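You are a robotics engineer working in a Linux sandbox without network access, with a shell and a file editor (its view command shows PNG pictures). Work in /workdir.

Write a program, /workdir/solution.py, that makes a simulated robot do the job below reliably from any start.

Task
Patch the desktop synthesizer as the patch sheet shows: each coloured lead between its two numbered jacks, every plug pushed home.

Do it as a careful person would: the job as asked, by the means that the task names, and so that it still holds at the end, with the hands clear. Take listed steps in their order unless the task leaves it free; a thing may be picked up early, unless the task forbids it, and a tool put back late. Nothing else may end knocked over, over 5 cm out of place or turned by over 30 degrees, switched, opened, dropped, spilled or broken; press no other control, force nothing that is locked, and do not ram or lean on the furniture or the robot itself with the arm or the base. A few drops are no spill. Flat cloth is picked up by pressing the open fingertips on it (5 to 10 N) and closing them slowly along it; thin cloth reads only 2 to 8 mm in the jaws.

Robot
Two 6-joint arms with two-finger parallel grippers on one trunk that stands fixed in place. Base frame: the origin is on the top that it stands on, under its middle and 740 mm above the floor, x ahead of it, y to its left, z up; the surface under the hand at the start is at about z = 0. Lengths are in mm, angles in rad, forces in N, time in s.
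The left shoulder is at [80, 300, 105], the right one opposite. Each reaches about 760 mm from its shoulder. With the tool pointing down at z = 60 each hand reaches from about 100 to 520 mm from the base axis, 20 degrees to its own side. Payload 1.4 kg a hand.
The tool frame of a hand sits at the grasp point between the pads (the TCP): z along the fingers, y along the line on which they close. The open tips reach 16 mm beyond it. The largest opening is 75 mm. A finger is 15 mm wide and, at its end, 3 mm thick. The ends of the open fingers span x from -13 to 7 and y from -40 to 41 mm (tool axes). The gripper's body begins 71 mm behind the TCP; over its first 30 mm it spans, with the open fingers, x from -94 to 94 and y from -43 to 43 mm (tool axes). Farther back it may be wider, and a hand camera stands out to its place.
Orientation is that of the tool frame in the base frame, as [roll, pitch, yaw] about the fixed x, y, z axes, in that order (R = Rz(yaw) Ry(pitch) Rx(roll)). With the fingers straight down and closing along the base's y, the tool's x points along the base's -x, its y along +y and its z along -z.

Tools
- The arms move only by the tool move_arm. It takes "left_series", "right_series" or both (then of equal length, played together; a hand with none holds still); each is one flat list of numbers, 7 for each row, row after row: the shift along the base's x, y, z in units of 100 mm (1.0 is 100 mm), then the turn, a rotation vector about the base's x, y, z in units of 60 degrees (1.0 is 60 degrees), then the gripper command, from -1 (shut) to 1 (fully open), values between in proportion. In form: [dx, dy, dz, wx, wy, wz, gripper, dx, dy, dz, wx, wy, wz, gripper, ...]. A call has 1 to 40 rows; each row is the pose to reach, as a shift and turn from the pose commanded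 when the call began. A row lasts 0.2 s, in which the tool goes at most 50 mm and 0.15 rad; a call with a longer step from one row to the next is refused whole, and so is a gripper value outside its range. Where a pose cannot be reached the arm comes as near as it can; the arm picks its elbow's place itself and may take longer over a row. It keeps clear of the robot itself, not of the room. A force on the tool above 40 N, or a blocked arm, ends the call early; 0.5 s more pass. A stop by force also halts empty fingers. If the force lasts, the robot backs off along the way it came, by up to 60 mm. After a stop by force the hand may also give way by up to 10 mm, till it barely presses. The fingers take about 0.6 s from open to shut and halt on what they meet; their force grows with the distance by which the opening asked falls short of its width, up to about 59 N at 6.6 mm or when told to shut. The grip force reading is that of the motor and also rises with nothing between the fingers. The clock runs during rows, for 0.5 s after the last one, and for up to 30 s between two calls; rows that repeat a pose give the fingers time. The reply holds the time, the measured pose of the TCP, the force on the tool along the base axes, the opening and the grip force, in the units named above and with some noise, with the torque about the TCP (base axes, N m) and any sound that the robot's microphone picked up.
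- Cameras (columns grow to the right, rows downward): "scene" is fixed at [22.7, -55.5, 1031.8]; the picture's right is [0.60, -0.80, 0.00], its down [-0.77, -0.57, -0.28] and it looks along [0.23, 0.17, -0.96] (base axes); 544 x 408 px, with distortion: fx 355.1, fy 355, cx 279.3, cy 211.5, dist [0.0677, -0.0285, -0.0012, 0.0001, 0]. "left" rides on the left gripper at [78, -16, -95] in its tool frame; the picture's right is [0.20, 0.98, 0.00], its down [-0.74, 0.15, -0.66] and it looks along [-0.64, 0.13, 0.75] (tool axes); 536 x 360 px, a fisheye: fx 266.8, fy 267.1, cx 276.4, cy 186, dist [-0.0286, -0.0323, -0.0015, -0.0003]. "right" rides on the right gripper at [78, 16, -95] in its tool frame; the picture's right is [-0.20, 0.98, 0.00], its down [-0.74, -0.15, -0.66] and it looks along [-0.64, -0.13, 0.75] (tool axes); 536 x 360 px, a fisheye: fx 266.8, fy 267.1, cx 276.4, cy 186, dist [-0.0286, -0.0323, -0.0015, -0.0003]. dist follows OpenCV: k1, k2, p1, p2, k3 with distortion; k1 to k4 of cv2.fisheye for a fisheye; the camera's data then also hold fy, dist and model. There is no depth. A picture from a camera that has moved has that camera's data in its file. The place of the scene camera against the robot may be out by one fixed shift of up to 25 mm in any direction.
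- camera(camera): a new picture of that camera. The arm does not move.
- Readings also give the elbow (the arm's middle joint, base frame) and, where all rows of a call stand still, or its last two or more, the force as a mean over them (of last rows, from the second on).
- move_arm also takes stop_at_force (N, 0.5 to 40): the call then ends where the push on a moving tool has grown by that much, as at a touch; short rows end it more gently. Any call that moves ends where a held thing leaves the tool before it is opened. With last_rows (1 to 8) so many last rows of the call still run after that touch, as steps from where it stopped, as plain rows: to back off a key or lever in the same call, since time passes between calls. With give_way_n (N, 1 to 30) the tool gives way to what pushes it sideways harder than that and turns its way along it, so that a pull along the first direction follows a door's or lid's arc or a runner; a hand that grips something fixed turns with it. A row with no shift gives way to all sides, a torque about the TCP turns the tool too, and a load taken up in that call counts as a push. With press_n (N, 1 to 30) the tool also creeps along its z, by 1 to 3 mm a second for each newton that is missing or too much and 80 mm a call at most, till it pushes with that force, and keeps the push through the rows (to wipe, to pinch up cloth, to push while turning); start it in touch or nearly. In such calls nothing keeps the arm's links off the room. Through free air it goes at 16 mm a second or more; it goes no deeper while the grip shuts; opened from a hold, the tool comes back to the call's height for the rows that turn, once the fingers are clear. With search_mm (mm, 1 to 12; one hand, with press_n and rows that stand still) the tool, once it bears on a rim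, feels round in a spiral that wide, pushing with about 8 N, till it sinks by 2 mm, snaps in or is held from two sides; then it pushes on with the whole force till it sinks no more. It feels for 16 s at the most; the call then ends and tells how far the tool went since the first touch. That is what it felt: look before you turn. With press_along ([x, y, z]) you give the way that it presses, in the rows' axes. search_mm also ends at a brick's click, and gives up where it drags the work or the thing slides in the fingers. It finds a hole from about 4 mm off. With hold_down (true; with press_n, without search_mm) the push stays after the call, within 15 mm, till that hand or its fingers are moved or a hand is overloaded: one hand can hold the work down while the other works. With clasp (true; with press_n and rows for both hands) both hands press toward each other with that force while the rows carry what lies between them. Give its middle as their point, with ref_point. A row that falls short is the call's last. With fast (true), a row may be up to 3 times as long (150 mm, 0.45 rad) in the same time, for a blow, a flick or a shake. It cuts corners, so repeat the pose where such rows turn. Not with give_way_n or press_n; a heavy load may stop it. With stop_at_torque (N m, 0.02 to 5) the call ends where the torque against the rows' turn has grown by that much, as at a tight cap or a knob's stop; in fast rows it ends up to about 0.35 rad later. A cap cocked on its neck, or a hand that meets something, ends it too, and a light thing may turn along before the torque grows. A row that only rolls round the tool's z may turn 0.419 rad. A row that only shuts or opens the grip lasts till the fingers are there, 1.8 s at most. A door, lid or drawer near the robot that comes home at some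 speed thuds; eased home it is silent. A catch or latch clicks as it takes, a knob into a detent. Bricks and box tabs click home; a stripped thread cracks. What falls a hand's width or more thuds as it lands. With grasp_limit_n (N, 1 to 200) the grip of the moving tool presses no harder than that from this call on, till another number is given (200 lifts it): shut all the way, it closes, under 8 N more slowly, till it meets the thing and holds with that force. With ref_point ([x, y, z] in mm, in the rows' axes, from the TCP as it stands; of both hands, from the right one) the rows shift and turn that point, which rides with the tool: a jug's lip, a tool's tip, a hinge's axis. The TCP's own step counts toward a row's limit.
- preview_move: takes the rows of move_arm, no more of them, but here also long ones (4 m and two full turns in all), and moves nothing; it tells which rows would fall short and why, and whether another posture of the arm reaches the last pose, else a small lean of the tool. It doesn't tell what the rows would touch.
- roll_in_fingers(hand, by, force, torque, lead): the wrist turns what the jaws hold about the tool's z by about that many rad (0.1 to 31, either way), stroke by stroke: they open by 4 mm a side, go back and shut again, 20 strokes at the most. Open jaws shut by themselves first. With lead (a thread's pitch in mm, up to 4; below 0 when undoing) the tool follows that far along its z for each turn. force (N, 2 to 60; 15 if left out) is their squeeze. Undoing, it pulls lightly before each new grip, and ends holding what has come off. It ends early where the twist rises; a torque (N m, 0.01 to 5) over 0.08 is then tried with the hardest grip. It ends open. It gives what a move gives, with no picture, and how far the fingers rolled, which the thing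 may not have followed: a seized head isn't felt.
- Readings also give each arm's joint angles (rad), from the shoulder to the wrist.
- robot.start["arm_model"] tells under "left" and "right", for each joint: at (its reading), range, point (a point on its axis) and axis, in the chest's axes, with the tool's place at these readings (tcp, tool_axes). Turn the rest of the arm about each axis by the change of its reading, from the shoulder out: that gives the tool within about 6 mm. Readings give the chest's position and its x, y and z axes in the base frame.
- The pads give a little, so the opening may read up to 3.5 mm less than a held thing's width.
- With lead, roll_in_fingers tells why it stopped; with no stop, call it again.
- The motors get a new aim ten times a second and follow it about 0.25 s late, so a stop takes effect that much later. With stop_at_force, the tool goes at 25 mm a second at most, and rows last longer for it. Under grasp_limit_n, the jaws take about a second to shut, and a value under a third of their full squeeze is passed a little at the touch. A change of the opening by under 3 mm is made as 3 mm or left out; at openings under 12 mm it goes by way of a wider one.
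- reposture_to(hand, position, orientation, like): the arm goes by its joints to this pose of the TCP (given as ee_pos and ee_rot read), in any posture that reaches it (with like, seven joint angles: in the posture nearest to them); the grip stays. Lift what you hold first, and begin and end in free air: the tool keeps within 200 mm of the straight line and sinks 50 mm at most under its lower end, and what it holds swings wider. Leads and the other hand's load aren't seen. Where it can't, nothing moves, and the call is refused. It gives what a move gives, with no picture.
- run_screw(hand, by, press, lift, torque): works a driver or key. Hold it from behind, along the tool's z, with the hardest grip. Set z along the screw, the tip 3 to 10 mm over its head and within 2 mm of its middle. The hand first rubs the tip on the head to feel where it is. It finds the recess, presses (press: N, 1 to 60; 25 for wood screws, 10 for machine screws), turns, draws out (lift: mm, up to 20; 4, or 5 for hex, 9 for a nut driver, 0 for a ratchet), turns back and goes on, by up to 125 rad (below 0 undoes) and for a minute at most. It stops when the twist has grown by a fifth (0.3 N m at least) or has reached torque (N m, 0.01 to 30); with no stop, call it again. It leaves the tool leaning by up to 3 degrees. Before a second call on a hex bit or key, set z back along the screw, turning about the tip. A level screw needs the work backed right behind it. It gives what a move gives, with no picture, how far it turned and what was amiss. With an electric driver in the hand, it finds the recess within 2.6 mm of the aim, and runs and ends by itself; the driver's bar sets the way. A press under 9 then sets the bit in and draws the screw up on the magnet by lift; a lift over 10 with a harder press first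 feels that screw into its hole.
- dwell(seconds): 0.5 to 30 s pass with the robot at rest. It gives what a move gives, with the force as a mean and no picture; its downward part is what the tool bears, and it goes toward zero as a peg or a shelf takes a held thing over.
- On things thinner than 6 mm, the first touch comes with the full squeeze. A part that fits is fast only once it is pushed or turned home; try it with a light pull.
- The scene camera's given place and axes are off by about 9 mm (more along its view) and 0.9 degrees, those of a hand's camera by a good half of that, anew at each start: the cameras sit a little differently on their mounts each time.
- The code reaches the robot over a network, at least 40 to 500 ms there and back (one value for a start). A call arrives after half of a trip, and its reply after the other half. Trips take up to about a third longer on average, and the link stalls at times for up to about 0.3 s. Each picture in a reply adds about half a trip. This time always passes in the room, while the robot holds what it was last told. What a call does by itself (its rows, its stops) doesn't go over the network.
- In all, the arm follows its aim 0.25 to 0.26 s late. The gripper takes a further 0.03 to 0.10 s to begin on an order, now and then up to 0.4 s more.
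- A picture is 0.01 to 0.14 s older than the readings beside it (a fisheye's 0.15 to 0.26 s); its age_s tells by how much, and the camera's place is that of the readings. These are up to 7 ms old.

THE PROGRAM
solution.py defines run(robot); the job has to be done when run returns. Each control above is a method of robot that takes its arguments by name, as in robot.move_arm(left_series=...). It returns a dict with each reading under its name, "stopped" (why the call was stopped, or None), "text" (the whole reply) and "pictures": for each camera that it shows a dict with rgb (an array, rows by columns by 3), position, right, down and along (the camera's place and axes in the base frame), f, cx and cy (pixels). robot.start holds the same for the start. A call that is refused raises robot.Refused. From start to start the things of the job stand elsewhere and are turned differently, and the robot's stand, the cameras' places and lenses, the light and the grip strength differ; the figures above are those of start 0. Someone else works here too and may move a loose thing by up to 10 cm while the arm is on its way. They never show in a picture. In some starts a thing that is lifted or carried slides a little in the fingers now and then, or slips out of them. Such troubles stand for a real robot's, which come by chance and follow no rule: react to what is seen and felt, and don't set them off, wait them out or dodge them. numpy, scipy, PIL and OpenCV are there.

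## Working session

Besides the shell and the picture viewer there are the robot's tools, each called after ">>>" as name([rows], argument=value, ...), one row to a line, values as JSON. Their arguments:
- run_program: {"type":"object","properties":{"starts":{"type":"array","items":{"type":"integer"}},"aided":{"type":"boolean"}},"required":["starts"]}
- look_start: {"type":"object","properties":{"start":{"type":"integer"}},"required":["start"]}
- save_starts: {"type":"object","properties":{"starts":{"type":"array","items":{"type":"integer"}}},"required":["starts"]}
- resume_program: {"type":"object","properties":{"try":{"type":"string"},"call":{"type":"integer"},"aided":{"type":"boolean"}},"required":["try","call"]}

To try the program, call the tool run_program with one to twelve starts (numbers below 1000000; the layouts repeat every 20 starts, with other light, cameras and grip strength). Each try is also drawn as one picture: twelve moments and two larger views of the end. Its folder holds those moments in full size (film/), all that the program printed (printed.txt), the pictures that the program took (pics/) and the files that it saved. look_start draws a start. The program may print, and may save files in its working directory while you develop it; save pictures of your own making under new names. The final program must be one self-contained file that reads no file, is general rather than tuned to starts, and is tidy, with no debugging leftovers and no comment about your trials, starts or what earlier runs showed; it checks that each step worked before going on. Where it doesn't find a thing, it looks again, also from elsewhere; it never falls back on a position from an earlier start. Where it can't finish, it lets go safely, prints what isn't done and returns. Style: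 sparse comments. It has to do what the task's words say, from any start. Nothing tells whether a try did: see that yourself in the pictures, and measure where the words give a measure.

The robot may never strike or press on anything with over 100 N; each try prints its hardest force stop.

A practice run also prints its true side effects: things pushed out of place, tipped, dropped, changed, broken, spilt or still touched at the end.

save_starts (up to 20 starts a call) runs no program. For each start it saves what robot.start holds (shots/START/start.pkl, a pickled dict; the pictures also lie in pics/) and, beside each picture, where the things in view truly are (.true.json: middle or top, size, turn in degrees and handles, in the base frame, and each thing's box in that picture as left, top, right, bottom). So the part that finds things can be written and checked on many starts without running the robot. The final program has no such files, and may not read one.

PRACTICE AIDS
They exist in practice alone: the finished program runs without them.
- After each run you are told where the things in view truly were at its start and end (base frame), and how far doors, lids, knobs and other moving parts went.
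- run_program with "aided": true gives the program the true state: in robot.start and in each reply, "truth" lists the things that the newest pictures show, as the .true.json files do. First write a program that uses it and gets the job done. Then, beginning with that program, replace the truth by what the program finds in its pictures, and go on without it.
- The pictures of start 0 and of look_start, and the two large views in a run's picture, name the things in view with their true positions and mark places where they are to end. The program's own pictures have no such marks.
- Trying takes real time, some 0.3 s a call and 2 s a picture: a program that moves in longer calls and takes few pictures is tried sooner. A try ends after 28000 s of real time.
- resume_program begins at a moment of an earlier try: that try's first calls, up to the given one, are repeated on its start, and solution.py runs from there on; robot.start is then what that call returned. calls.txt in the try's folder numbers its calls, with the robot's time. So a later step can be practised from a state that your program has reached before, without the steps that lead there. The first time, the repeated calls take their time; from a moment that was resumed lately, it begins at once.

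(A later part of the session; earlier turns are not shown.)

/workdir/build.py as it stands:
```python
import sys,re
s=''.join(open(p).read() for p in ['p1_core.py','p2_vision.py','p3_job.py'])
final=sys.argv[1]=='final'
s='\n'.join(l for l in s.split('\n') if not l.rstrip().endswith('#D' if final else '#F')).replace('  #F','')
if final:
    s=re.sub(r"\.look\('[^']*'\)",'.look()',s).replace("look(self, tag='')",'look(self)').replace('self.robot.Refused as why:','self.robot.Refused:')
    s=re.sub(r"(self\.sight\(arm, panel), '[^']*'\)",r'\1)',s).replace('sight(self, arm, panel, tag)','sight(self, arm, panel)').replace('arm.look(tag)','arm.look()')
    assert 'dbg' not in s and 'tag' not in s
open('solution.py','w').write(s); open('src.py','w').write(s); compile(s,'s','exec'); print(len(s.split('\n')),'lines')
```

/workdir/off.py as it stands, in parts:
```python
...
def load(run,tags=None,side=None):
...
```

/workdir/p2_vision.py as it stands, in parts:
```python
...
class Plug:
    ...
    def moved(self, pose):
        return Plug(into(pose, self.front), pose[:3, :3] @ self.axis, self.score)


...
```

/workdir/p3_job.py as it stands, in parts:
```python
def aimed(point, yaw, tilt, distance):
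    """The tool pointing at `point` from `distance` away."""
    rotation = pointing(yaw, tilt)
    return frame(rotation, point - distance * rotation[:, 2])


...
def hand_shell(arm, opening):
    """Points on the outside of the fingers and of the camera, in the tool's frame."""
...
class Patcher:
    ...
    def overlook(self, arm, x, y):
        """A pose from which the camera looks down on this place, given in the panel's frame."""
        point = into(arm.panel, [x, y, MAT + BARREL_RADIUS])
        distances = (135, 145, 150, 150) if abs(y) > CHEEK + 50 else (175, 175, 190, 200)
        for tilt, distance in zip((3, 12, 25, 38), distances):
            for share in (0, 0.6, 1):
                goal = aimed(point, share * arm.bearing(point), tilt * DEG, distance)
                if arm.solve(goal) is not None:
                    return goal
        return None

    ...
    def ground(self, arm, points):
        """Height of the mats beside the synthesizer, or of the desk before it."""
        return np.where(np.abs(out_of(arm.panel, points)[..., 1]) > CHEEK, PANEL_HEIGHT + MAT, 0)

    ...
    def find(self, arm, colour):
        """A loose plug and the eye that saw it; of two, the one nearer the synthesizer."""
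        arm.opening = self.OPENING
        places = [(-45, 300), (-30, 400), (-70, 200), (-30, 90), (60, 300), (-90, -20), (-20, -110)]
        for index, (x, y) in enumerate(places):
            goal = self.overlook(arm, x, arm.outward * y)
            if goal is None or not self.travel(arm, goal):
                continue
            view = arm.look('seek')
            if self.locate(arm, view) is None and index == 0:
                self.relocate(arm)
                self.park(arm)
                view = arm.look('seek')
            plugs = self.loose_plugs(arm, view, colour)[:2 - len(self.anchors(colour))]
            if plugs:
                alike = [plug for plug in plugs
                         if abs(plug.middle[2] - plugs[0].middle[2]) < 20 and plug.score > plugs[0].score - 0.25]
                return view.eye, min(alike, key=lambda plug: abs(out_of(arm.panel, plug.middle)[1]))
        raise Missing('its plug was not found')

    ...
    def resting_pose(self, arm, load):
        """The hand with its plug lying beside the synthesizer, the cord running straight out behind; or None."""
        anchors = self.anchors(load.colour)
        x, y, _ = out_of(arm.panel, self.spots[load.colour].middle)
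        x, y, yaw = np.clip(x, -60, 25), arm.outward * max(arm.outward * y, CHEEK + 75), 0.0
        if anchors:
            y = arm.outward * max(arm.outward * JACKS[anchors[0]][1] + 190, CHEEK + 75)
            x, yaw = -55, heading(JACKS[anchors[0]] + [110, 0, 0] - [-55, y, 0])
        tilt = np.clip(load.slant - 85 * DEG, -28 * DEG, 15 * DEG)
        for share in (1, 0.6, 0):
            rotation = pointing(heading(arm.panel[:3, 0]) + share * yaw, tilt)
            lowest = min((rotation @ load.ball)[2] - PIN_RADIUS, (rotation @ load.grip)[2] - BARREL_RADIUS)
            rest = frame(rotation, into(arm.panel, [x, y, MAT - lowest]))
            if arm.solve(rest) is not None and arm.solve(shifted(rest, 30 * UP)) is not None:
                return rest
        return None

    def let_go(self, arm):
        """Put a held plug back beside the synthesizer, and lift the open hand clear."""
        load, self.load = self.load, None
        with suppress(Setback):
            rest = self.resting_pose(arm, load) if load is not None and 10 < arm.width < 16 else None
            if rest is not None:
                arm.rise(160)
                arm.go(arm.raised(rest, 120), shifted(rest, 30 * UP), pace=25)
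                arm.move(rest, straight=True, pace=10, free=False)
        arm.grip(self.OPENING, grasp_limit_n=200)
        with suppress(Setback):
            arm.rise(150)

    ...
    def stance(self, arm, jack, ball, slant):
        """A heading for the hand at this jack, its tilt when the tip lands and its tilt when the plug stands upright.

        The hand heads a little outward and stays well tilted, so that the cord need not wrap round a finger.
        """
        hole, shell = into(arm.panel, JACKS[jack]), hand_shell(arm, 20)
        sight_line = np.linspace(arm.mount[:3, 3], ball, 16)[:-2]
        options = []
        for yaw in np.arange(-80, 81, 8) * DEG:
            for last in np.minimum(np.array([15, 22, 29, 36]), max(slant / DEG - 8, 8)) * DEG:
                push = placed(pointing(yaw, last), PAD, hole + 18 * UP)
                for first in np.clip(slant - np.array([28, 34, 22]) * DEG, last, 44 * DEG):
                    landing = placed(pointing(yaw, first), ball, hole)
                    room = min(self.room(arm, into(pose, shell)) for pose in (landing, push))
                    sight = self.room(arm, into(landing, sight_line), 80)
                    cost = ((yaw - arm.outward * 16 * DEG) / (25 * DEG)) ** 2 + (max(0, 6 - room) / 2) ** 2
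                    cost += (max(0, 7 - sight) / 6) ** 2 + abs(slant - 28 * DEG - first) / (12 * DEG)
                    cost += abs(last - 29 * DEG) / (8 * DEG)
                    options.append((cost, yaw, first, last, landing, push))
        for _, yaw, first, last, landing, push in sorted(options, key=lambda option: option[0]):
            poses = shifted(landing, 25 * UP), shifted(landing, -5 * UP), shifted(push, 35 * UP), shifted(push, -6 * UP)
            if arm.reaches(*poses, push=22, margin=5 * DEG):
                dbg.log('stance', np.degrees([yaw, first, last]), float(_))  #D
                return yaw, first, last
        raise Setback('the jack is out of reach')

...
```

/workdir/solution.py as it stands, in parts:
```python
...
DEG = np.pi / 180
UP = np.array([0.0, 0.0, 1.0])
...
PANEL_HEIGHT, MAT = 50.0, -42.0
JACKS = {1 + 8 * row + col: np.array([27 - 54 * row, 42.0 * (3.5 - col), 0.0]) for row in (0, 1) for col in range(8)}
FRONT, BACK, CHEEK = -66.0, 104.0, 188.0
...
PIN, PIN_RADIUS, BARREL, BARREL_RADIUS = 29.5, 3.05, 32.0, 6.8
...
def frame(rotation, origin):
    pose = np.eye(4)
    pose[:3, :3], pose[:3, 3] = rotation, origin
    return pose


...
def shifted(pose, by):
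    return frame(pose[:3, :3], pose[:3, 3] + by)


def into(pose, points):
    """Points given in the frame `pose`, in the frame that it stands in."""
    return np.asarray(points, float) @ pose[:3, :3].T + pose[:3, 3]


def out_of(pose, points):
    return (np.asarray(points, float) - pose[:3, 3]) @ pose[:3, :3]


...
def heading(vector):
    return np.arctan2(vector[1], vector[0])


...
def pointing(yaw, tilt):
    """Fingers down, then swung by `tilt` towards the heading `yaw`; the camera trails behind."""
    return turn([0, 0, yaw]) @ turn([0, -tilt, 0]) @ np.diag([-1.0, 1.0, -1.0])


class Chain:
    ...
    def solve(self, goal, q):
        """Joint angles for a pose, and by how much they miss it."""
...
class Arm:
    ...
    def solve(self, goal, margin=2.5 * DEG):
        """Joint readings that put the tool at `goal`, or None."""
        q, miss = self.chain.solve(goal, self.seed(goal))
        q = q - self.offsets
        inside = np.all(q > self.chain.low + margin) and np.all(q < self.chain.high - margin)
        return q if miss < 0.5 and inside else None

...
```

View /workdir/v/m.png

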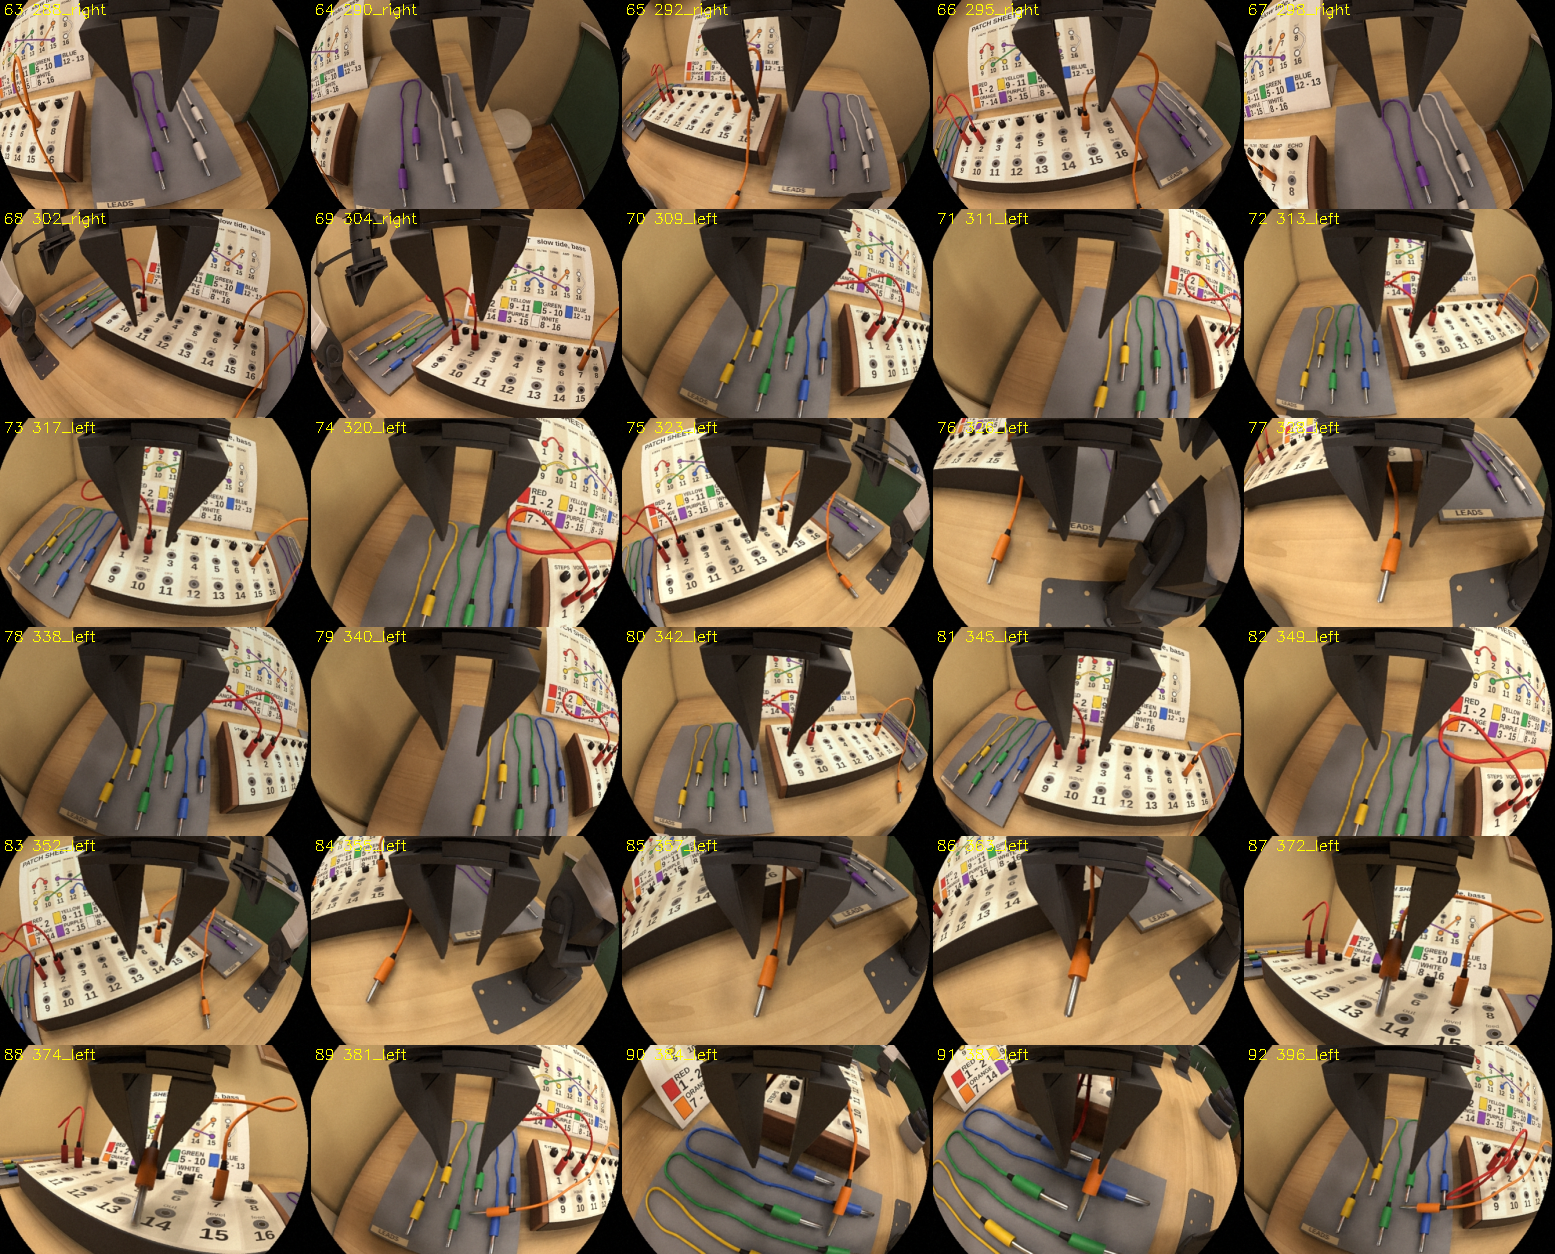

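```bash
cd /workdir && for p in 1 2 3; do cp p${p}_*.py old_p${p}_023.py; done; python - <<'E'
s=open('p3_job.py').read()
def rep(a,b,n=1):
    global s
    assert s.count(a)==n,(a,s.count(a)); s=s.replace(a,b)
rep("""        The hand heads a little outward and stays well tilted, so that the cord need not wrap round a finger.
        \"\"\"
        hole, shell = into(arm.panel, JACKS[jack]), hand_shell(arm, 20)
""","""        The hand heads the way that the cord runs and stays well tilted, so that the cord need not wrap round it.
        \"\"\"
        hole, shell = into(arm.panel, JACKS[jack]), hand_shell(arm, 20)
        colour = next(colour for colour, jacks in self.patch.items() if jack in jacks)
        inward = any(0 < arm.outward * (JACKS[jack] - JACKS[other])[1] < 60 for other in self.anchors(colour, jack))
        best_yaw = arm.outward * (-24 if inward else 16) * DEG
""")
rep("cost = ((yaw - arm.outward * 16 * DEG) / (25 * DEG)) ** 2","cost = ((yaw - best_yaw) / (25 * DEG)) ** 2")
rep("""            for share in (0, 0.6, 1):
                goal = aimed(point, share""","""            for share in (0, 0.6, 1) if x > FRONT - 40 else (1, 0.6, 0):
                goal = aimed(point, share""")
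rep("places = [(-45, 300), (-30, 400), (-70, 200), (-30, 90), (60, 300), (-90, -20), (-20, -110)]",
    "places = [(-45, 300), (-30, 400), (-70, 200), (-125, 160), (-110, -10), (-30, 90), (60, 300), (-20, -110)]")
rep('''        """The hand with its plug lying beside the synthesizer, the cord running straight out behind; or None."""
        anchors = self.anchors(load.colour)
        x, y, _ = out_of(arm.panel, self.spots[load.colour].middle)
        x, y, yaw = np.clip(x, -60, 25), arm.outward * max(arm.outward * y, CHEEK + 75), 0.0
        if anchors:
            y = arm.outward * max(arm.outward * JACKS[anchors[0]][1] + 190, CHEEK + 75)
            x, yaw = -55, heading(JACKS[anchors[0]] + [110, 0, 0] - [-55, y, 0])
        tilt = np.clip(load.slant - 85 * DEG, -28 * DEG, 15 * DEG)
        for share in (1, 0.6, 0):
            rotation = pointing(heading(arm.panel[:3, 0]) + share * yaw, tilt)
            lowest = min((rotation @ load.ball)[2] - PIN_RADIUS, (rotation @ load.grip)[2] - BARREL_RADIUS)
            rest = frame(rotation, into(arm.panel, [x, y, MAT - lowest]))
            if arm.solve(rest) is not None and arm.solve(shifted(rest, 30 * UP)) is not None:
                return rest
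        return None
''','''        """The hand with its plug lying near the synthesizer, the cord running straight out behind; or None."""
        anchors, spot = self.anchors(load.colour), self.spots[load.colour].moved(np.linalg.inv(arm.panel))
        (x, y, _), yaw = spot.middle, heading(-spot.axis)
        beside = x > FRONT - 50 or abs(y) > CHEEK
        if beside and anchors:
            y = arm.outward * max(arm.outward * JACKS[anchors[0]][1] + 190, CHEEK + 75)
            x, yaw = -55, heading(JACKS[anchors[0]] + [110, 0, 0] - [-55, y, 0])
        elif beside:
            x, y, yaw = np.clip(x, -60, 25), arm.outward * max(arm.outward * y, CHEEK + 75), 0.0
        place = into(arm.panel, [x, y, 0])
        tilt = np.clip(load.slant - 85 * DEG, -28 * DEG, 15 * DEG)
        for share in (1, 0.6, 0):
            rotation = pointing(heading(arm.panel[:3, 0]) + share * yaw, tilt)
            lowest = min((rotation @ load.ball)[2] - PIN_RADIUS, (rotation @ load.grip)[2] - BARREL_RADIUS)
            rest = frame(rotation, np.r_[place[:2], self.ground(arm, place) - lowest])
            if arm.solve(rest) is not None and arm.solve(shifted(rest, 30 * UP)) is not None:
                return rest
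        return None
''')
rep('"""Put a held plug back beside the synthesizer, and lift the open hand clear."""','"""Lay a held plug down again, and lift the open hand clear."""')
open('p3_job.py','w').write(s)
E
python build.py final; awk 'length>120{print FILENAME":"FNR": "$0}' solution.py; cat p2_vision.py | sed -n 1,470p
```

```text
1649 lines
solution.py:28: HUES = {'red': (-4, 13), 'orange': (23, 9), 'yellow': (55, 18), 'green': (139, 22), 'blue': (224, 22), 'purple': (270, 22)}
solution.py:676:     marks, sharp, whole = likeness(paint, colour), np.log1p(contrast / 12), np.clip(contrast / (0.2 * bright[:, None]), 0, 1)
solution.py:684:         marks = marks.mean(1) * (0.3 + 0.7 * np.clip(1.6 - 2.6 * sleeve / bright, 0, 1)) * (1 - 0.7 * pin * (colour != 'white'))
solution.py:899:             fits = [fit_plug([view], guess, across, np.array([5, 1.2, 3, 9, 2]), self.colour, HELD) for guess in guesses]
solution.py:1065:             return np.where(useless, np.nan, np.where(over_panel(out_of(arm.panel, raised)), PANEL_HEIGHT, self.ground(arm, points)))
solution.py:1071:             taken = any(np.linalg.norm(np.cross(place - view.eye, unit(plug.middle - view.eye))) < 11 for place in known)
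solution.py:1300:             poses = [placed(rotation, load.ball, into(arm.panel, JACKS[jack] + [0, side * 19, 0]) + 16 * sight / sight[2])
solution.py:1332:             arm.go(shifted(arm.pose, (14 - height) * UP), shifted(hover, 5 * UP), hover, straight=True, pace=12, free=False)
solution.py:1382:             if proud is None or arm.width < 10 or abs(astray @ ahead - 2) > 22 or abs(astray @ aside) > 6 or proud < height - 31:
solution.py:1407:             arm.follow([arm.nearest(pose, arm.q) for pose in steeper], free=False, hold=0, loads=[(pad, -2 * normal)] * 3)
solution.py:1416:             wiggle = [3 * UP, 0 * UP, 0 * UP] if force < 20 else [2.5 * level(way * DEG) for way in (0, 90, 180, 270)] + [0 * UP]
solution.py:1489:             turned = frame(turn(twist * UP) @ pointing(facing(start), 15 * DEG) if twist else start[:3, :3], start[:3, 3])
class View:
    """A fisheye picture and the pose of the camera that took it."""

    def __init__(self, picture, q, pose, white):
        self.rgb, self.q, self.pose = (picture['rgb'] / white).astype(np.float32), q, pose
        self.focal = np.array([picture['f'], picture['fy']])
        self.centre = np.array([picture['cx'], picture['cy']])
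        self.dist, self.masks = np.array(picture['dist']), {}

    @property
    def eye(self):
        return self.pose[:3, 3]

    def placed(self, pose):
        view = copy.copy(self)
        view.pose = pose
        return view

    def project(self, points, pose=None):
        local = out_of(self.pose if pose is None else pose, points)
        radius = np.hypot(local[..., 0], local[..., 1]) + 1e-9
        angle = np.minimum(np.arctan2(radius, local[..., 2]), 1.3)
        square, k = angle ** 2, self.dist
        bent = angle * (1 + square * (k[0] + square * (k[1] + square * (k[2] + square * k[3]))))
        return local[..., :2] * (bent / radius)[..., None] * self.focal + self.centre

    def sees(self, points):
        pixels, size = self.project(points), np.array(self.rgb.shape[1::-1])
        return (np.linalg.norm(pixels - self.centre, axis=-1) < 256) & np.all((pixels > 1) & (pixels < size - 2), -1)

    def sample(self, image, points, kind=cv2.INTER_LINEAR):
        pixels = self.project(points).astype(np.float32)
        values = cv2.remap(image, pixels.reshape(-1, pixels.shape[-2], 2), None, kind, borderMode=cv2.BORDER_REPLICATE)
        return values.reshape(pixels.shape[:-1] + image.shape[2:])

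    def colours(self, points, kind=cv2.INTER_LINEAR):
        return self.sample(self.rgb, points, kind)

    def hidden(self, points, colour):
        """Whether a lead of another colour shows at or right beside these points."""
        if colour not in self.masks:
            mask = np.float32(foreign(cv2.blur(self.rgb, (3, 3)), colour) > 0.6)
            self.masks[colour] = cv2.dilate(cv2.morphologyEx(mask, cv2.MORPH_OPEN, np.ones((3, 3))), np.ones((7, 7)))
        return self.sample(self.masks[colour], points)


def grid(xs, ys, z=0.0):
    return np.stack([*np.meshgrid(xs, ys, indexing='ij'), np.full((len(xs), len(ys)), z)], -1)


def peak(scores):
    """Place of the highest score, to a fraction of a cell, and that score (0 if it lies on the border)."""
    i, j = np.unravel_index(np.argmax(scores), scores.shape)
    if not (0 < i < scores.shape[0] - 1 and 0 < j < scores.shape[1] - 1):
        return np.array([i, j], float), 0.0
    near = np.array([scores[i - 1:i + 2, j], scores[i, j - 1:j + 2]])
    curve = np.minimum(near[:, 0] - 2 * near[:, 1] + near[:, 2], -1e-6)
    return np.array([i, j]) + 0.5 * (near[:, 0] - near[:, 2]) / curve, scores[i, j]


def ring_patch(step):
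    """A jack seen from above: a dark hole in a grey ring."""
    fine = np.arange(-11, 11.01, step / 4)
    radius = np.hypot(*np.meshgrid(fine, fine))
    patch = np.where(radius < 3.6, 0.12, np.where(radius < 8.8, 0.5, 1.0)).astype(np.float32)
    return cv2.GaussianBlur(patch, (0, 0), 3.0 / step)[::4, ::4].copy()


class Panel:
    """Finds the synthesizer's panel by its jacks and by the numbers printed in front of them."""

    STEP = 0.5
    XS, YS = np.arange(-85, 62, STEP), np.arange(-185, 185.1, STEP)

    def __init__(self):
        self.ring, self.filled = ring_patch(self.STEP), {}
        self.marks = [(place, self.ring) for place in JACKS.values()]

    def flat(self, view, pose):
        points = into(pose, grid(self.XS, self.YS))
        return view.colours(points, cv2.INTER_CUBIC).mean(-1), view.sees(points)

    def window(self, image, place, half):
        i, j = int(round((place[0] - self.XS[0]) / self.STEP)), int(round((place[1] - self.YS[0]) / self.STEP))
        return image[i - half:i + half + 1, j - half:j + half + 1]

    def sightings(self, view, pose, reach):
        """Indices of the marks seen within `reach` of their places, and their pixels."""
        image, seen = self.flat(view, pose)
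        found, pixels, cells = [], [], int(reach / self.STEP)
        for index, (place, patch) in enumerate(self.marks):
            half = len(patch) // 2
            if index + 1 in self.filled or not self.window(seen, place, half - 3).all():
                continue
            at, score = peak(cv2.matchTemplate(self.window(image, place, half + cells), patch, cv2.TM_CCOEFF_NORMED))
            if score > 0.72:
                found.append(index)
                pixels.append(view.project(into(pose, place + np.r_[(at - cells) * self.STEP, 0])))
        return np.array(found, int), np.array(pixels).reshape(-1, 2)

    def match(self, image, place, patch):
        return cv2.matchTemplate(self.window(image, place, len(patch) // 2 + 2), patch, cv2.TM_CCOEFF_NORMED).max()

    def numbers_agree(self, view, pose):
        """How many more of the numbers in view stand in their own place than in another's."""
        (image, seen), numbers, votes = self.flat(view, pose), self.marks[len(JACKS):], 0
        for index, (place, _) in enumerate(numbers):
            scores = [self.match(image, place, patch) for _, patch in numbers]
            if max(scores) > 0.78 and self.window(seen, place, 16).all():
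                votes += int(np.argmax(scores) == index) - int(max(scores) > max(scores[index] + 0.1, 0.85))
        return votes

    def places(self, indices):
        return np.array([self.marks[index][0] for index in indices]).reshape(-1, 3)

    def track(self, view, pose, slack=1.0, least=4):
        """The panel's pose as this view shows it, with the marks and pixels that bear it out, or None."""
        spread = slack * np.array([6, 6, 2.5, 0.8 * DEG, 0.8 * DEG, 1.5 * DEG])
        change, pivot = np.zeros(6), frame(np.eye(3), [0, out_of(pose, view.eye + 130 * view.pose[:3, 2])[1], 0])
        pivot[1, 3] = np.clip(pivot[1, 3], -CHEEK, CHEEK)

        def changed(six):
            return pose @ pivot @ nudge(six) @ np.linalg.inv(pivot)

        for reach in (min(12 * slack, 12), 4):
            found, pixels = self.sightings(view, changed(change), reach)
            if len(found) < least:
                return None
            places = self.places(found)

            def errors(six):
                return np.r_[(view.project(into(changed(six), places)) - pixels).ravel() / 0.5, six / spread / 2]

            for loss in ('soft_l1', 'cauchy'):
                change = least_squares(errors, change, loss=loss, x_scale=spread).x
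        good = np.linalg.norm(errors(change)[:-6].reshape(-1, 2), axis=1) < 3
        dbg.mark(view, pixels[good], pix=True); dbg.mark(view, pixels[~good], (255, 0, 0), pix=True)  #D
        dbg.log('   track', good.sum(), len(good), change[:3], np.degrees(change[3:]), float(np.median(abs(errors(change)[:-6])) / 2), 'agree', self.numbers_agree(view, changed(change)))  #D
        if good.sum() < least or self.numbers_agree(view, changed(change)) < -1:
            return None
        return changed(change), found[good], pixels[good]

    def search(self, view, near=None):
        """Like `track`, but looks all over the desk, or within half a column of the pose `near`."""
        points = grid(np.arange(120.0, 520), np.arange(-400.0, 400), PANEL_HEIGHT)
        image, seen, maps = view.colours(points).mean(-1), view.sees(points), []
        for _, patch in self.marks:
            scores = np.pad(cv2.matchTemplate(image, patch[::2, ::2].copy(), cv2.TM_CCOEFF_NORMED), len(patch) // 4)
            maps.append(cv2.dilate(np.clip(scores - 0.55, 0, 0.25) * seen, np.ones((7, 7))))
        allowed = 1 if near is None else np.linalg.norm((points - near[:3, 3])[..., :2], axis=-1) < 24
        best, pose, result = 0, None, None
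        for yaw in np.arange(-20, 21, 2) * DEG if near is None else heading(near[:3, 0]) + np.arange(-6, 7, 2) * DEG:
            for scale in (0.92, 0.96, 1.0, 1.04, 1.08):
                places = np.rint(scale * self.places(range(len(maps))) @ turn([0, 0, yaw]).T).astype(int)
                total = allowed * sum(np.roll(scores, (-x, -y), (0, 1)) for scores, (x, y, _) in zip(maps, places))
                if total.max() > best:
                    best, middle = total.max(), points.reshape(-1, 3)[np.argmax(total)]
                    pose = frame(turn([0, 0, yaw]), view.eye + (middle - view.eye) / scale)
        for _ in range(2):
            if pose is not None:
                result = self.track(view, pose, slack=4)
                pose = result and result[0]
        return result

    def learn(self, views, poses):
        """Take the printed numbers as further marks, from views of the empty panel."""
        images = []
        for view, pose in zip(views, poses):
            image, seen = self.flat(view, pose)
            paper = cv2.blur(cv2.dilate(image, np.ones((25, 25))), (41, 41))
            distance = np.linalg.norm(into(pose, grid(self.XS, self.YS)) - view.eye, axis=-1)
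            images.append((image / (paper + 1), seen * ((view.eye[2] - pose[2, 3]) / distance ** 2) ** 4))
        for place in JACKS.values():
            place = place - [19, 0, 0]
            cuts = [(self.window(weight, place, 20).min(), self.window(image, place, 20)) for image, weight in images]
            cuts = [cut for weight, cut in sorted(cuts, key=lambda pair: -pair[0])[:3] if weight > 0]
            if cuts:
                self.marks.append((place, np.median(cuts, axis=0).astype(np.float32)))


def fingertip_pixels(views, mount):
    """Where the ends of the open fingers show in the picture; they are what stays dark in all views."""
    image = np.max([view.rgb.mean(-1) for view in views], axis=0)
    pixels = []
    for tip in FINGERTIPS:
        middle, behind = views[0].project([tip, tip - [0, 0, 15]], mount)
        fine = np.arange(-32, 32, 0.25)
        table = (middle + np.stack(np.meshgrid(fine, fine), -1)).astype(np.float32)
        cut = cv2.remap(image, table, None, cv2.INTER_CUBIC)
        dark, bright = np.percentile(cut, [4, 55])
        labels, _ = ndimage.label(cut < (dark + bright) / 2)
        finger = table[labels == 1 + np.argmax(np.bincount(labels[labels > 0] - 1, minlength=1))]
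        if bright < dark + 25 or not len(finger):
            return None
        reach = finger @ unit(middle - behind)
        pixels.append(finger[reach > reach.max() - 2].mean(0))
    return np.array(pixels)


def calibrate(arm, views, sightings, guess, mount, tips=None):
    """Fit the arm's joint offsets, its camera's mount and the panel's pose to views of the panel."""
    spread = np.r_[np.full(6, 2 * DEG), np.full(3, 4.0), np.full(3, 0.5 * DEG), 100, 100, 1, 20 * DEG]

    def unpack(x):
        panel = frame(turn([0, 0, x[15]]), [guess[0, 3] + x[12], guess[1, 3] + x[13], PANEL_HEIGHT + x[14]])
        return x[:6], mount @ nudge(x[6:12]), panel

    def errors(x):
        offsets, seat, panel = unpack(x)
        misses = [view.project(into(panel, places), arm.chain.pose(view.q + offsets) @ seat) - pixels
                  for view, (places, pixels) in zip(views, sightings)]
        if tips is not None:
            misses += [views[0].project(FINGERTIPS, seat) - tips] * 6
        return np.r_[np.concatenate(misses).ravel() / 1.5, x / spread]

    fit = least_squares(errors, np.zeros(16), loss='soft_l1', x_scale=spread)
    dbg.log('calib', arm.side, len(views), 'off', np.degrees(fit.x[:6]), 'mount', fit.x[6:9], np.degrees(fit.x[9:12]), 'panel', unpack(fit.x)[2][:3, 3], float(np.degrees(fit.x[15])), 'med px', float(1.5 * np.median(abs(fit.fun[:-16]))))  #D
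    arm.offsets, arm.mount, arm.panel = unpack(fit.x)
    for view in views:
        view.pose = arm.pose_at(view.q) @ arm.mount
    return 1.5 * np.median(np.abs(fit.fun[:-16]))


def likeness(rgb, colour):
    """How well colours match the named one, from 0 to 1."""
    top, span = rgb.max(-1), np.ptp(rgb, axis=-1)
    saturation = span / (top + 8)
    if colour == 'white':
        return np.clip((0.3 - saturation) / 0.12, 0, 1) * np.clip((top - 50) / 40, 0, 1)
    red, green, blue = np.moveaxis(rgb, -1, 0)
    hue = np.arctan2(np.sqrt(3) * (green - blue), 2 * red - green - blue) / DEG
    warm = colour in ('red', 'orange', 'yellow')
    middle, width = HUES[colour]
    off = (np.abs((hue - middle + 180) % 360 - 180) - width) / (9 if warm else 22)
    return np.clip(1 - off, 0, 1) * np.clip((saturation - (0.47 if warm else 0.25)) / 0.15, 0, 1)


def foreign(rgb, colour):
    """How surely these are the colours of another lead, from 0 to 1."""
    others = np.max([likeness(rgb, other) for other in HUES if other != colour], 0)
    return np.clip(others - likeness(rgb, colour), 0, 1) * np.clip(np.ptp(rgb, axis=-1) / 12 - 1, 0, 1)


def read_sheet(view, panel):
    """The patch drawn on the sheet that leans behind the synthesizer, as {colour: jacks}, or None."""
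    plane = panel @ frame(turn([0, -70 * DEG, 0]), [BACK + 106, 0, -45])
    points = into(plane, grid(np.arange(20.0, 330), np.arange(-300.0, 300)))
    image = view.colours(points, cv2.INTER_CUBIC)
    radius = np.hypot(*np.meshgrid(np.arange(-10, 11), np.arange(-10, 11)))
    dots = [cv2.GaussianBlur(1 - np.float32(dark), (0, 0), 1.2) for dark in (radius < 7.5, abs(radius - 6.5) < 1)]
    scores = np.pad(np.max([cv2.matchTemplate(image.min(-1), dot, cv2.TM_CCOEFF_NORMED) for dot in dots], 0), 10)
    scores *= view.sees(points)
    wide, layout, best = ndimage.maximum_filter(np.clip(scores, 0, 0.75), 5), np.array(list(JACKS.values())), 0
    for lean in np.arange(-4, 5, 2) * DEG:
        for across in np.arange(0.76, 1.05, 0.02):
            for along in across * np.array([0.9, 1.0, 1.1]):
                places = np.rint((layout * [along, across, 0]) @ turn([0, 0, lean]).T).astype(int)[:, :2]
                total = sum(np.roll(wide, (-x, -y), (0, 1)) for x, y in places)[45:-45, 175:-175]
                if total.max() > best:
                    best, cells = total.max(), places + np.unravel_index(np.argmax(total), total.shape) + [45, 175]
    patch = {}
    for jack, (i, j) in zip(JACKS, cells):
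        (di, dj), score = peak(scores[i - 6:i + 7, j - 6:j + 7])
        i, j = int(round(i - 6 + di)), int(round(j - 6 + dj))
        fill = image[i - 2:i + 3, j - 2:j + 3].mean((0, 1))
        paper = np.percentile(image[i - 16:i + 17, j - 16:j + 17], 80, axis=(0, 1))
        fill = 200 * fill / paper
        names = {colour: likeness(fill, colour) for colour in HUES} | {'white': fill.min() > 165}
        dbg.mark(view, points[i, j]); dbg.log('   dot', jack, float(score), fill, max(names, key=names.get), float(max(names.values())))  #D
        if score < 0.45:
            return None
        if max(names.values()) > 0.3:
            patch.setdefault(max(names, key=names.get), []).append(jack)
    return patch if patch and all(len(jacks) == 2 for jacks in patch.values()) else None


class Plug:
    """A plug's pose: the middle of the barrel's front face and the direction of the pin."""

    def __init__(self, front, axis, score=0.0):
        self.front, self.axis, self.score = np.asarray(front, float), np.asarray(axis, float), score

    @property
    def middle(self):
        return self.at(-BARREL / 2)

    def at(self, distance):
        return self.front + np.multiply.outer(distance, self.axis)

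    def moved(self, pose):
        return Plug(into(pose, self.front), pose[:3, :3] @ self.axis, self.score)


def outline_pieces(flanks):
    """Stretches of a plug's outline: weight, places along the axis, radius, angles round it, end it belongs to."""
    ones = np.ones(4)
    pieces = [(1.0, -BARREL * ones, BARREL_RADIUS, np.linspace(50, 130, 4) * DEG, -1),
              (1.0, PIN * ones, 2.2, np.linspace(50, 130, 4) * DEG, 1)]
    for side in (0, np.pi):
        pieces += [(1.0, np.linspace(-11, -1.5, 4), BARREL_RADIUS, side * ones, 0),
                   (0.8, 0 * ones, BARREL_RADIUS, np.abs(side - np.linspace(25, 55, 4) * DEG), 1),
                   (0.5, np.linspace(7, 16, 4), PIN_RADIUS, side * ones, 0),
                   (0.5, np.linspace(18, 27, 4), PIN_RADIUS, side * ones, 0)]
        if flanks:
            pieces += [(1.0, np.linspace(-30, -15, 4), BARREL_RADIUS, side * ones, 0)]
    return [np.array(column) for column in zip(*pieces)]


LYING, HELD = outline_pieces(True), outline_pieces(False)


def plug_evidence(view, fronts, axes, colour, outline, blur, doubt):
    """For each pose, how sharply the picture shows a plug there, and how much of one (0 to 1).

    Parts of a held plug that another lead hides count as `doubt`.
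    """
    weights, along, radii, angles, ends = outline
    fronts, axes, ends = fronts[:, None], axes[:, None], ends[:, None, None]
    ray = fronts - view.eye
    across = unit(np.cross(axes, ray))
    spine = fronts[:, None] + along[..., None] * axes[:, None]
    facing = np.sign(np.sum((spine - view.eye) * axes[:, None], -1, keepdims=True))
    bulge = -facing * ends * np.cross(across, axes)[:, None]
    radial = np.cos(angles)[..., None] * across[:, None] + np.sin(angles)[..., None] * bulge
    points = spine + radii[:, None, None] * radial
    step = np.where(ends == 0, radial, 1.3 * ends * axes[:, None])
    step = step * blur / view.focal[0] * np.linalg.norm(ray, axis=-1)[:, None, None]
    contrast = np.linalg.norm((view.colours(points - step) - view.colours(points + step)).mean(2), axis=-1)
    spots = fronts + np.array([-3, -6, -9, -12] if outline is HELD else [-4, -12, -20, -28])[:, None] * axes
    spots = np.concatenate([spots + 4 * across, spots - 4 * across], 1)
    paint = view.colours(spots)
    bright = paint.max(-1).mean(1) + 20
    marks, sharp, whole = likeness(paint, colour), np.log1p(contrast / 12), np.clip(contrast / (0.2 * bright[:, None]), 0, 1)
    if outline is HELD:
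        hidden = np.clip(1.5 * view.hidden(points, colour).mean(2), 0, 1)
        sharp, whole = sharp + hidden * (2 * doubt - sharp), whole + hidden * (doubt - whole)
        marks = (marks + view.hidden(spots, colour) * (doubt - marks)).mean(1)
    else:
        sleeve = view.colours(fronts - (BARREL + np.array([4.0, 5.5, 7.0]))[:, None] * axes).max(-1).min(1)
        pin = likeness(view.colours(fronts + np.linspace(8, 26, 4)[:, None] * axes), colour).mean(1)
        marks = marks.mean(1) * (0.3 + 0.7 * np.clip(1.6 - 2.6 * sleeve / bright, 0, 1)) * (1 - 0.7 * pin * (colour != 'white'))
    if len(fronts) == 1: dbg.mark(view, points, (0, 255, 0))  #D
    return np.average(sharp, 1, weights) * (0.6 + 0.4 * marks), np.average(whole, 1, weights) ** 2 * marks


def plug_scores(views, fronts, axes, colour, outline, blur, doubt=0.7):
    sharpness, trust = np.mean([plug_evidence(view, fronts, axes, colour, outline, blur, doubt) for view in views], 0)
    return sharpness + trust, trust


def rested(eye, middles, axes, floor):
    """The middles of barrels, moved along their lines of sight till the plugs rest on the height `floor`."""
    on_tip = PIN_RADIUS - (BARREL / 2 + PIN - PIN_RADIUS) * axes[:, 2]
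    heights = floor + np.maximum(on_tip, BARREL_RADIUS + BARREL / 2 * np.abs(axes[:, 2]))
    return eye + (middles - eye) * ((heights - eye[2]) / (middles[:, 2] - eye[2]))[:, None]


def fit_plug(views, guess, sideways, spread, colour, outline=LYING, floor=None):
    """The plug pose near `guess` that the views show best, resting on the height `floor` if that is given.

    `spread` is the doubt in it: along the axis, along `sideways`, across both, then in turns about those two.
    """
    sideways = unit(sideways - (sideways @ guess.axis) * guess.axis)
    basis = np.array([guess.axis, sideways, np.cross(guess.axis, sideways)])
    random, mean, scatter = np.random.default_rng(0), np.zeros(5), np.eye(5)

    def judge(samples, blur):
        changes = samples * spread
        axes = unit(guess.axis + np.tan(changes[:, 3:4] * DEG) * -basis[2] + np.tan(changes[:, 4:5] * DEG) * basis[1])
        middles = guess.middle + changes[:, :3] @ basis
        if floor is not None:
            middles = rested(views[0].eye, middles, axes, floor + changes[:, 2] / 3)
        fronts = middles + BARREL / 2 * axes
        return fronts, axes, *plug_scores(views, fronts, axes, colour, outline, blur)

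    for count, blur in ((900, 3.5), (400, 3), (300, 2.5), (250, 2), (200, 1.6), (200, 1.3), (200, 1.2), (200, 1.2)):
        samples = random.multivariate_normal(mean, scatter, count).clip(-3.5, 3.5)
        merit = judge(samples, blur)[2] - 0.012 * np.sum(samples ** 2, 1)
        elite = samples[np.argsort(-merit)[:25]]
        mean, scatter = elite[:12].mean(0), 1.5 * np.cov(elite.T) + 0.1 * scatter
    fronts, axes, _, trust = judge(mean[None], 1.5)
    return Plug(fronts[0], axes[0], trust[0])


def spot_plugs(view, colour, floor):
    """Plugs of this colour that seem to lie about, best first.

    `floor` gives the height at which lines of sight through some points end, or NaN where they are of no use.
    """
    middle = np.r_[(view.eye + 90 * view.pose[:3, 2])[:2], 15]
    steps = np.arange(-260.0, 260)
    points = middle + grid(steps, steps)
    heights = floor(points)
    image = view.colours(points)
    mask = (likeness(image, colour) > 0.5) & view.sees(points) & np.isfinite(heights)
    if colour == 'white':
        grey = cv2.blur(image.mean(-1), (3, 3))
        mask &= grey > 1.25 * cv2.morphologyEx(grey, cv2.MORPH_OPEN, np.ones((25, 25)))
    radius = cv2.distanceTransform(cv2.morphologyEx(np.uint8(mask), cv2.MORPH_CLOSE, np.ones((5, 5))), cv2.DIST_L2, 5)
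    spots = (radius > 4) & (radius < 15) & (radius > ndimage.maximum_filter(radius, 9) - 0.3)
    centres = []
    for index in np.argsort(np.abs(radius[spots] - 8)):
        point = points[spots][index]
        if len(centres) < 20 and all(np.linalg.norm(point - other) > 11 for other, _ in centres):
            centres.append((point, heights[spots][index]))
    yaws, dips, shifts = (part.ravel() for part in np.meshgrid(
        np.arange(0, 360, 10) * DEG, [0, 0.25, 0.7], [-9, -4.5, 0, 4.5, 9]))
    axes = unit(np.stack([np.cos(yaws), np.sin(yaws), -dips], -1))
    roughs = []
    for point, height in centres:
        fronts = rested(view.eye, point[None], axes, height) + (BARREL / 2 + shifts)[:, None] * axes
        scores = plug_scores([view], fronts, axes, colour, LYING, 3.5)[0] - 0.3 * dips
        roughs.append((Plug(fronts[scores.argmax()], axes[scores.argmax()], scores.max()), height))
    plugs = []
    for rough, height in sorted(roughs, key=lambda pair: -pair[0].score):
        if len(plugs) < 4 and all(np.linalg.norm(view.project(rough.middle) - view.project(plug.middle)) > 14
                                  for plug in plugs):
            plugs.append(fit_plug([view], rough, np.cross(UP, rough.axis), [3, 3, 6, 6, 6], colour, floor=height))
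    return sorted(plugs, key=lambda plug: -plug.score)


def common_axis(sightings):
    """The direction that best fits a plug as seen from several eyes; each sees little of a lean towards itself."""
    total = np.zeros((3, 3))
    for eye, plug in sightings:
        across = unit(np.cross(plug.middle - eye, plug.axis))
        along = np.cross(across, plug.axis)
        total += np.outer(across, across) + np.outer(along, along) / 100
    axis = np.linalg.eigh(total)[1][:, 0]
    return axis * np.sign(axis @ plug.axis)


def standing_height(view, panel, jack, colour, expected):
    """How far proud a plug of this colour seems to stand in the jack, or None.  Leaning away adds to that.

    What other leads hide is taken to look as it would with the plug at the height `expected`.
    """
    hole, normal = into(panel, JACKS[jack]), panel[:3, 2]
    across = unit(np.cross(normal, hole - view.eye))
    front, steps = np.cross(normal, across), np.arange(-18, 56, 0.5)
    sides = np.array([-4, -2, 0, 2, 4.0])[:, None]
    starts, best, height = np.arange(24, len(steps) - 24), 0.55, None
    for lean in np.arange(-12, 13, 2) * DEG:
        spine = hole + steps[:, None, None] * (normal + lean * across)
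        if colour == 'white':
            # The barrel hardly shows against the panel, but the black sleeve on top of it does.
            spine = spine + BARREL * (normal + lean * across)
            light = np.log(view.colours(spine + sides / 2 * across + 4 * front).max(-1).mean(1) + 4)
            scores = [(np.percentile(light[i - 22:i - 2], 20) - light[i + 2:i + 10].max()) / 1.8 for i in starts]
        else:
            skin = spine + sides * across + np.sqrt(BARREL_RADIUS ** 2 - sides ** 2) * front
            paint, guess = likeness(view.colours(skin), colour), 0.2 + 0.6 * (steps[:, None] > expected)
            paint += view.hidden(skin, colour) * (guess - paint) * (paint < 0.5)
            scores = [paint[i:i + 12].mean() - paint[i - 8:i].mean() for i in starts]
        if max(scores) > best:
            best, height = max(scores), steps[starts[np.argmax(scores)]]
    dbg.log('   standing', height, float(best))  #D
    return height


def paper_tint(views, panel):
    """The colour cast of a camera, from the panel's face."""
    points = into(panel, grid(np.arange(-55.0, 50, 2), np.arange(-165.0, 165, 2)))
    colours = np.concatenate([view.colours(points)[view.sees(points)] for view in views])
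    colours = colours[(colours.max(1) < 250) & (colours.max(1) > 0.6 * np.median(colours.max(1)))]
    return np.median(colours / colours.mean(1, keepdims=True), axis=0)
```

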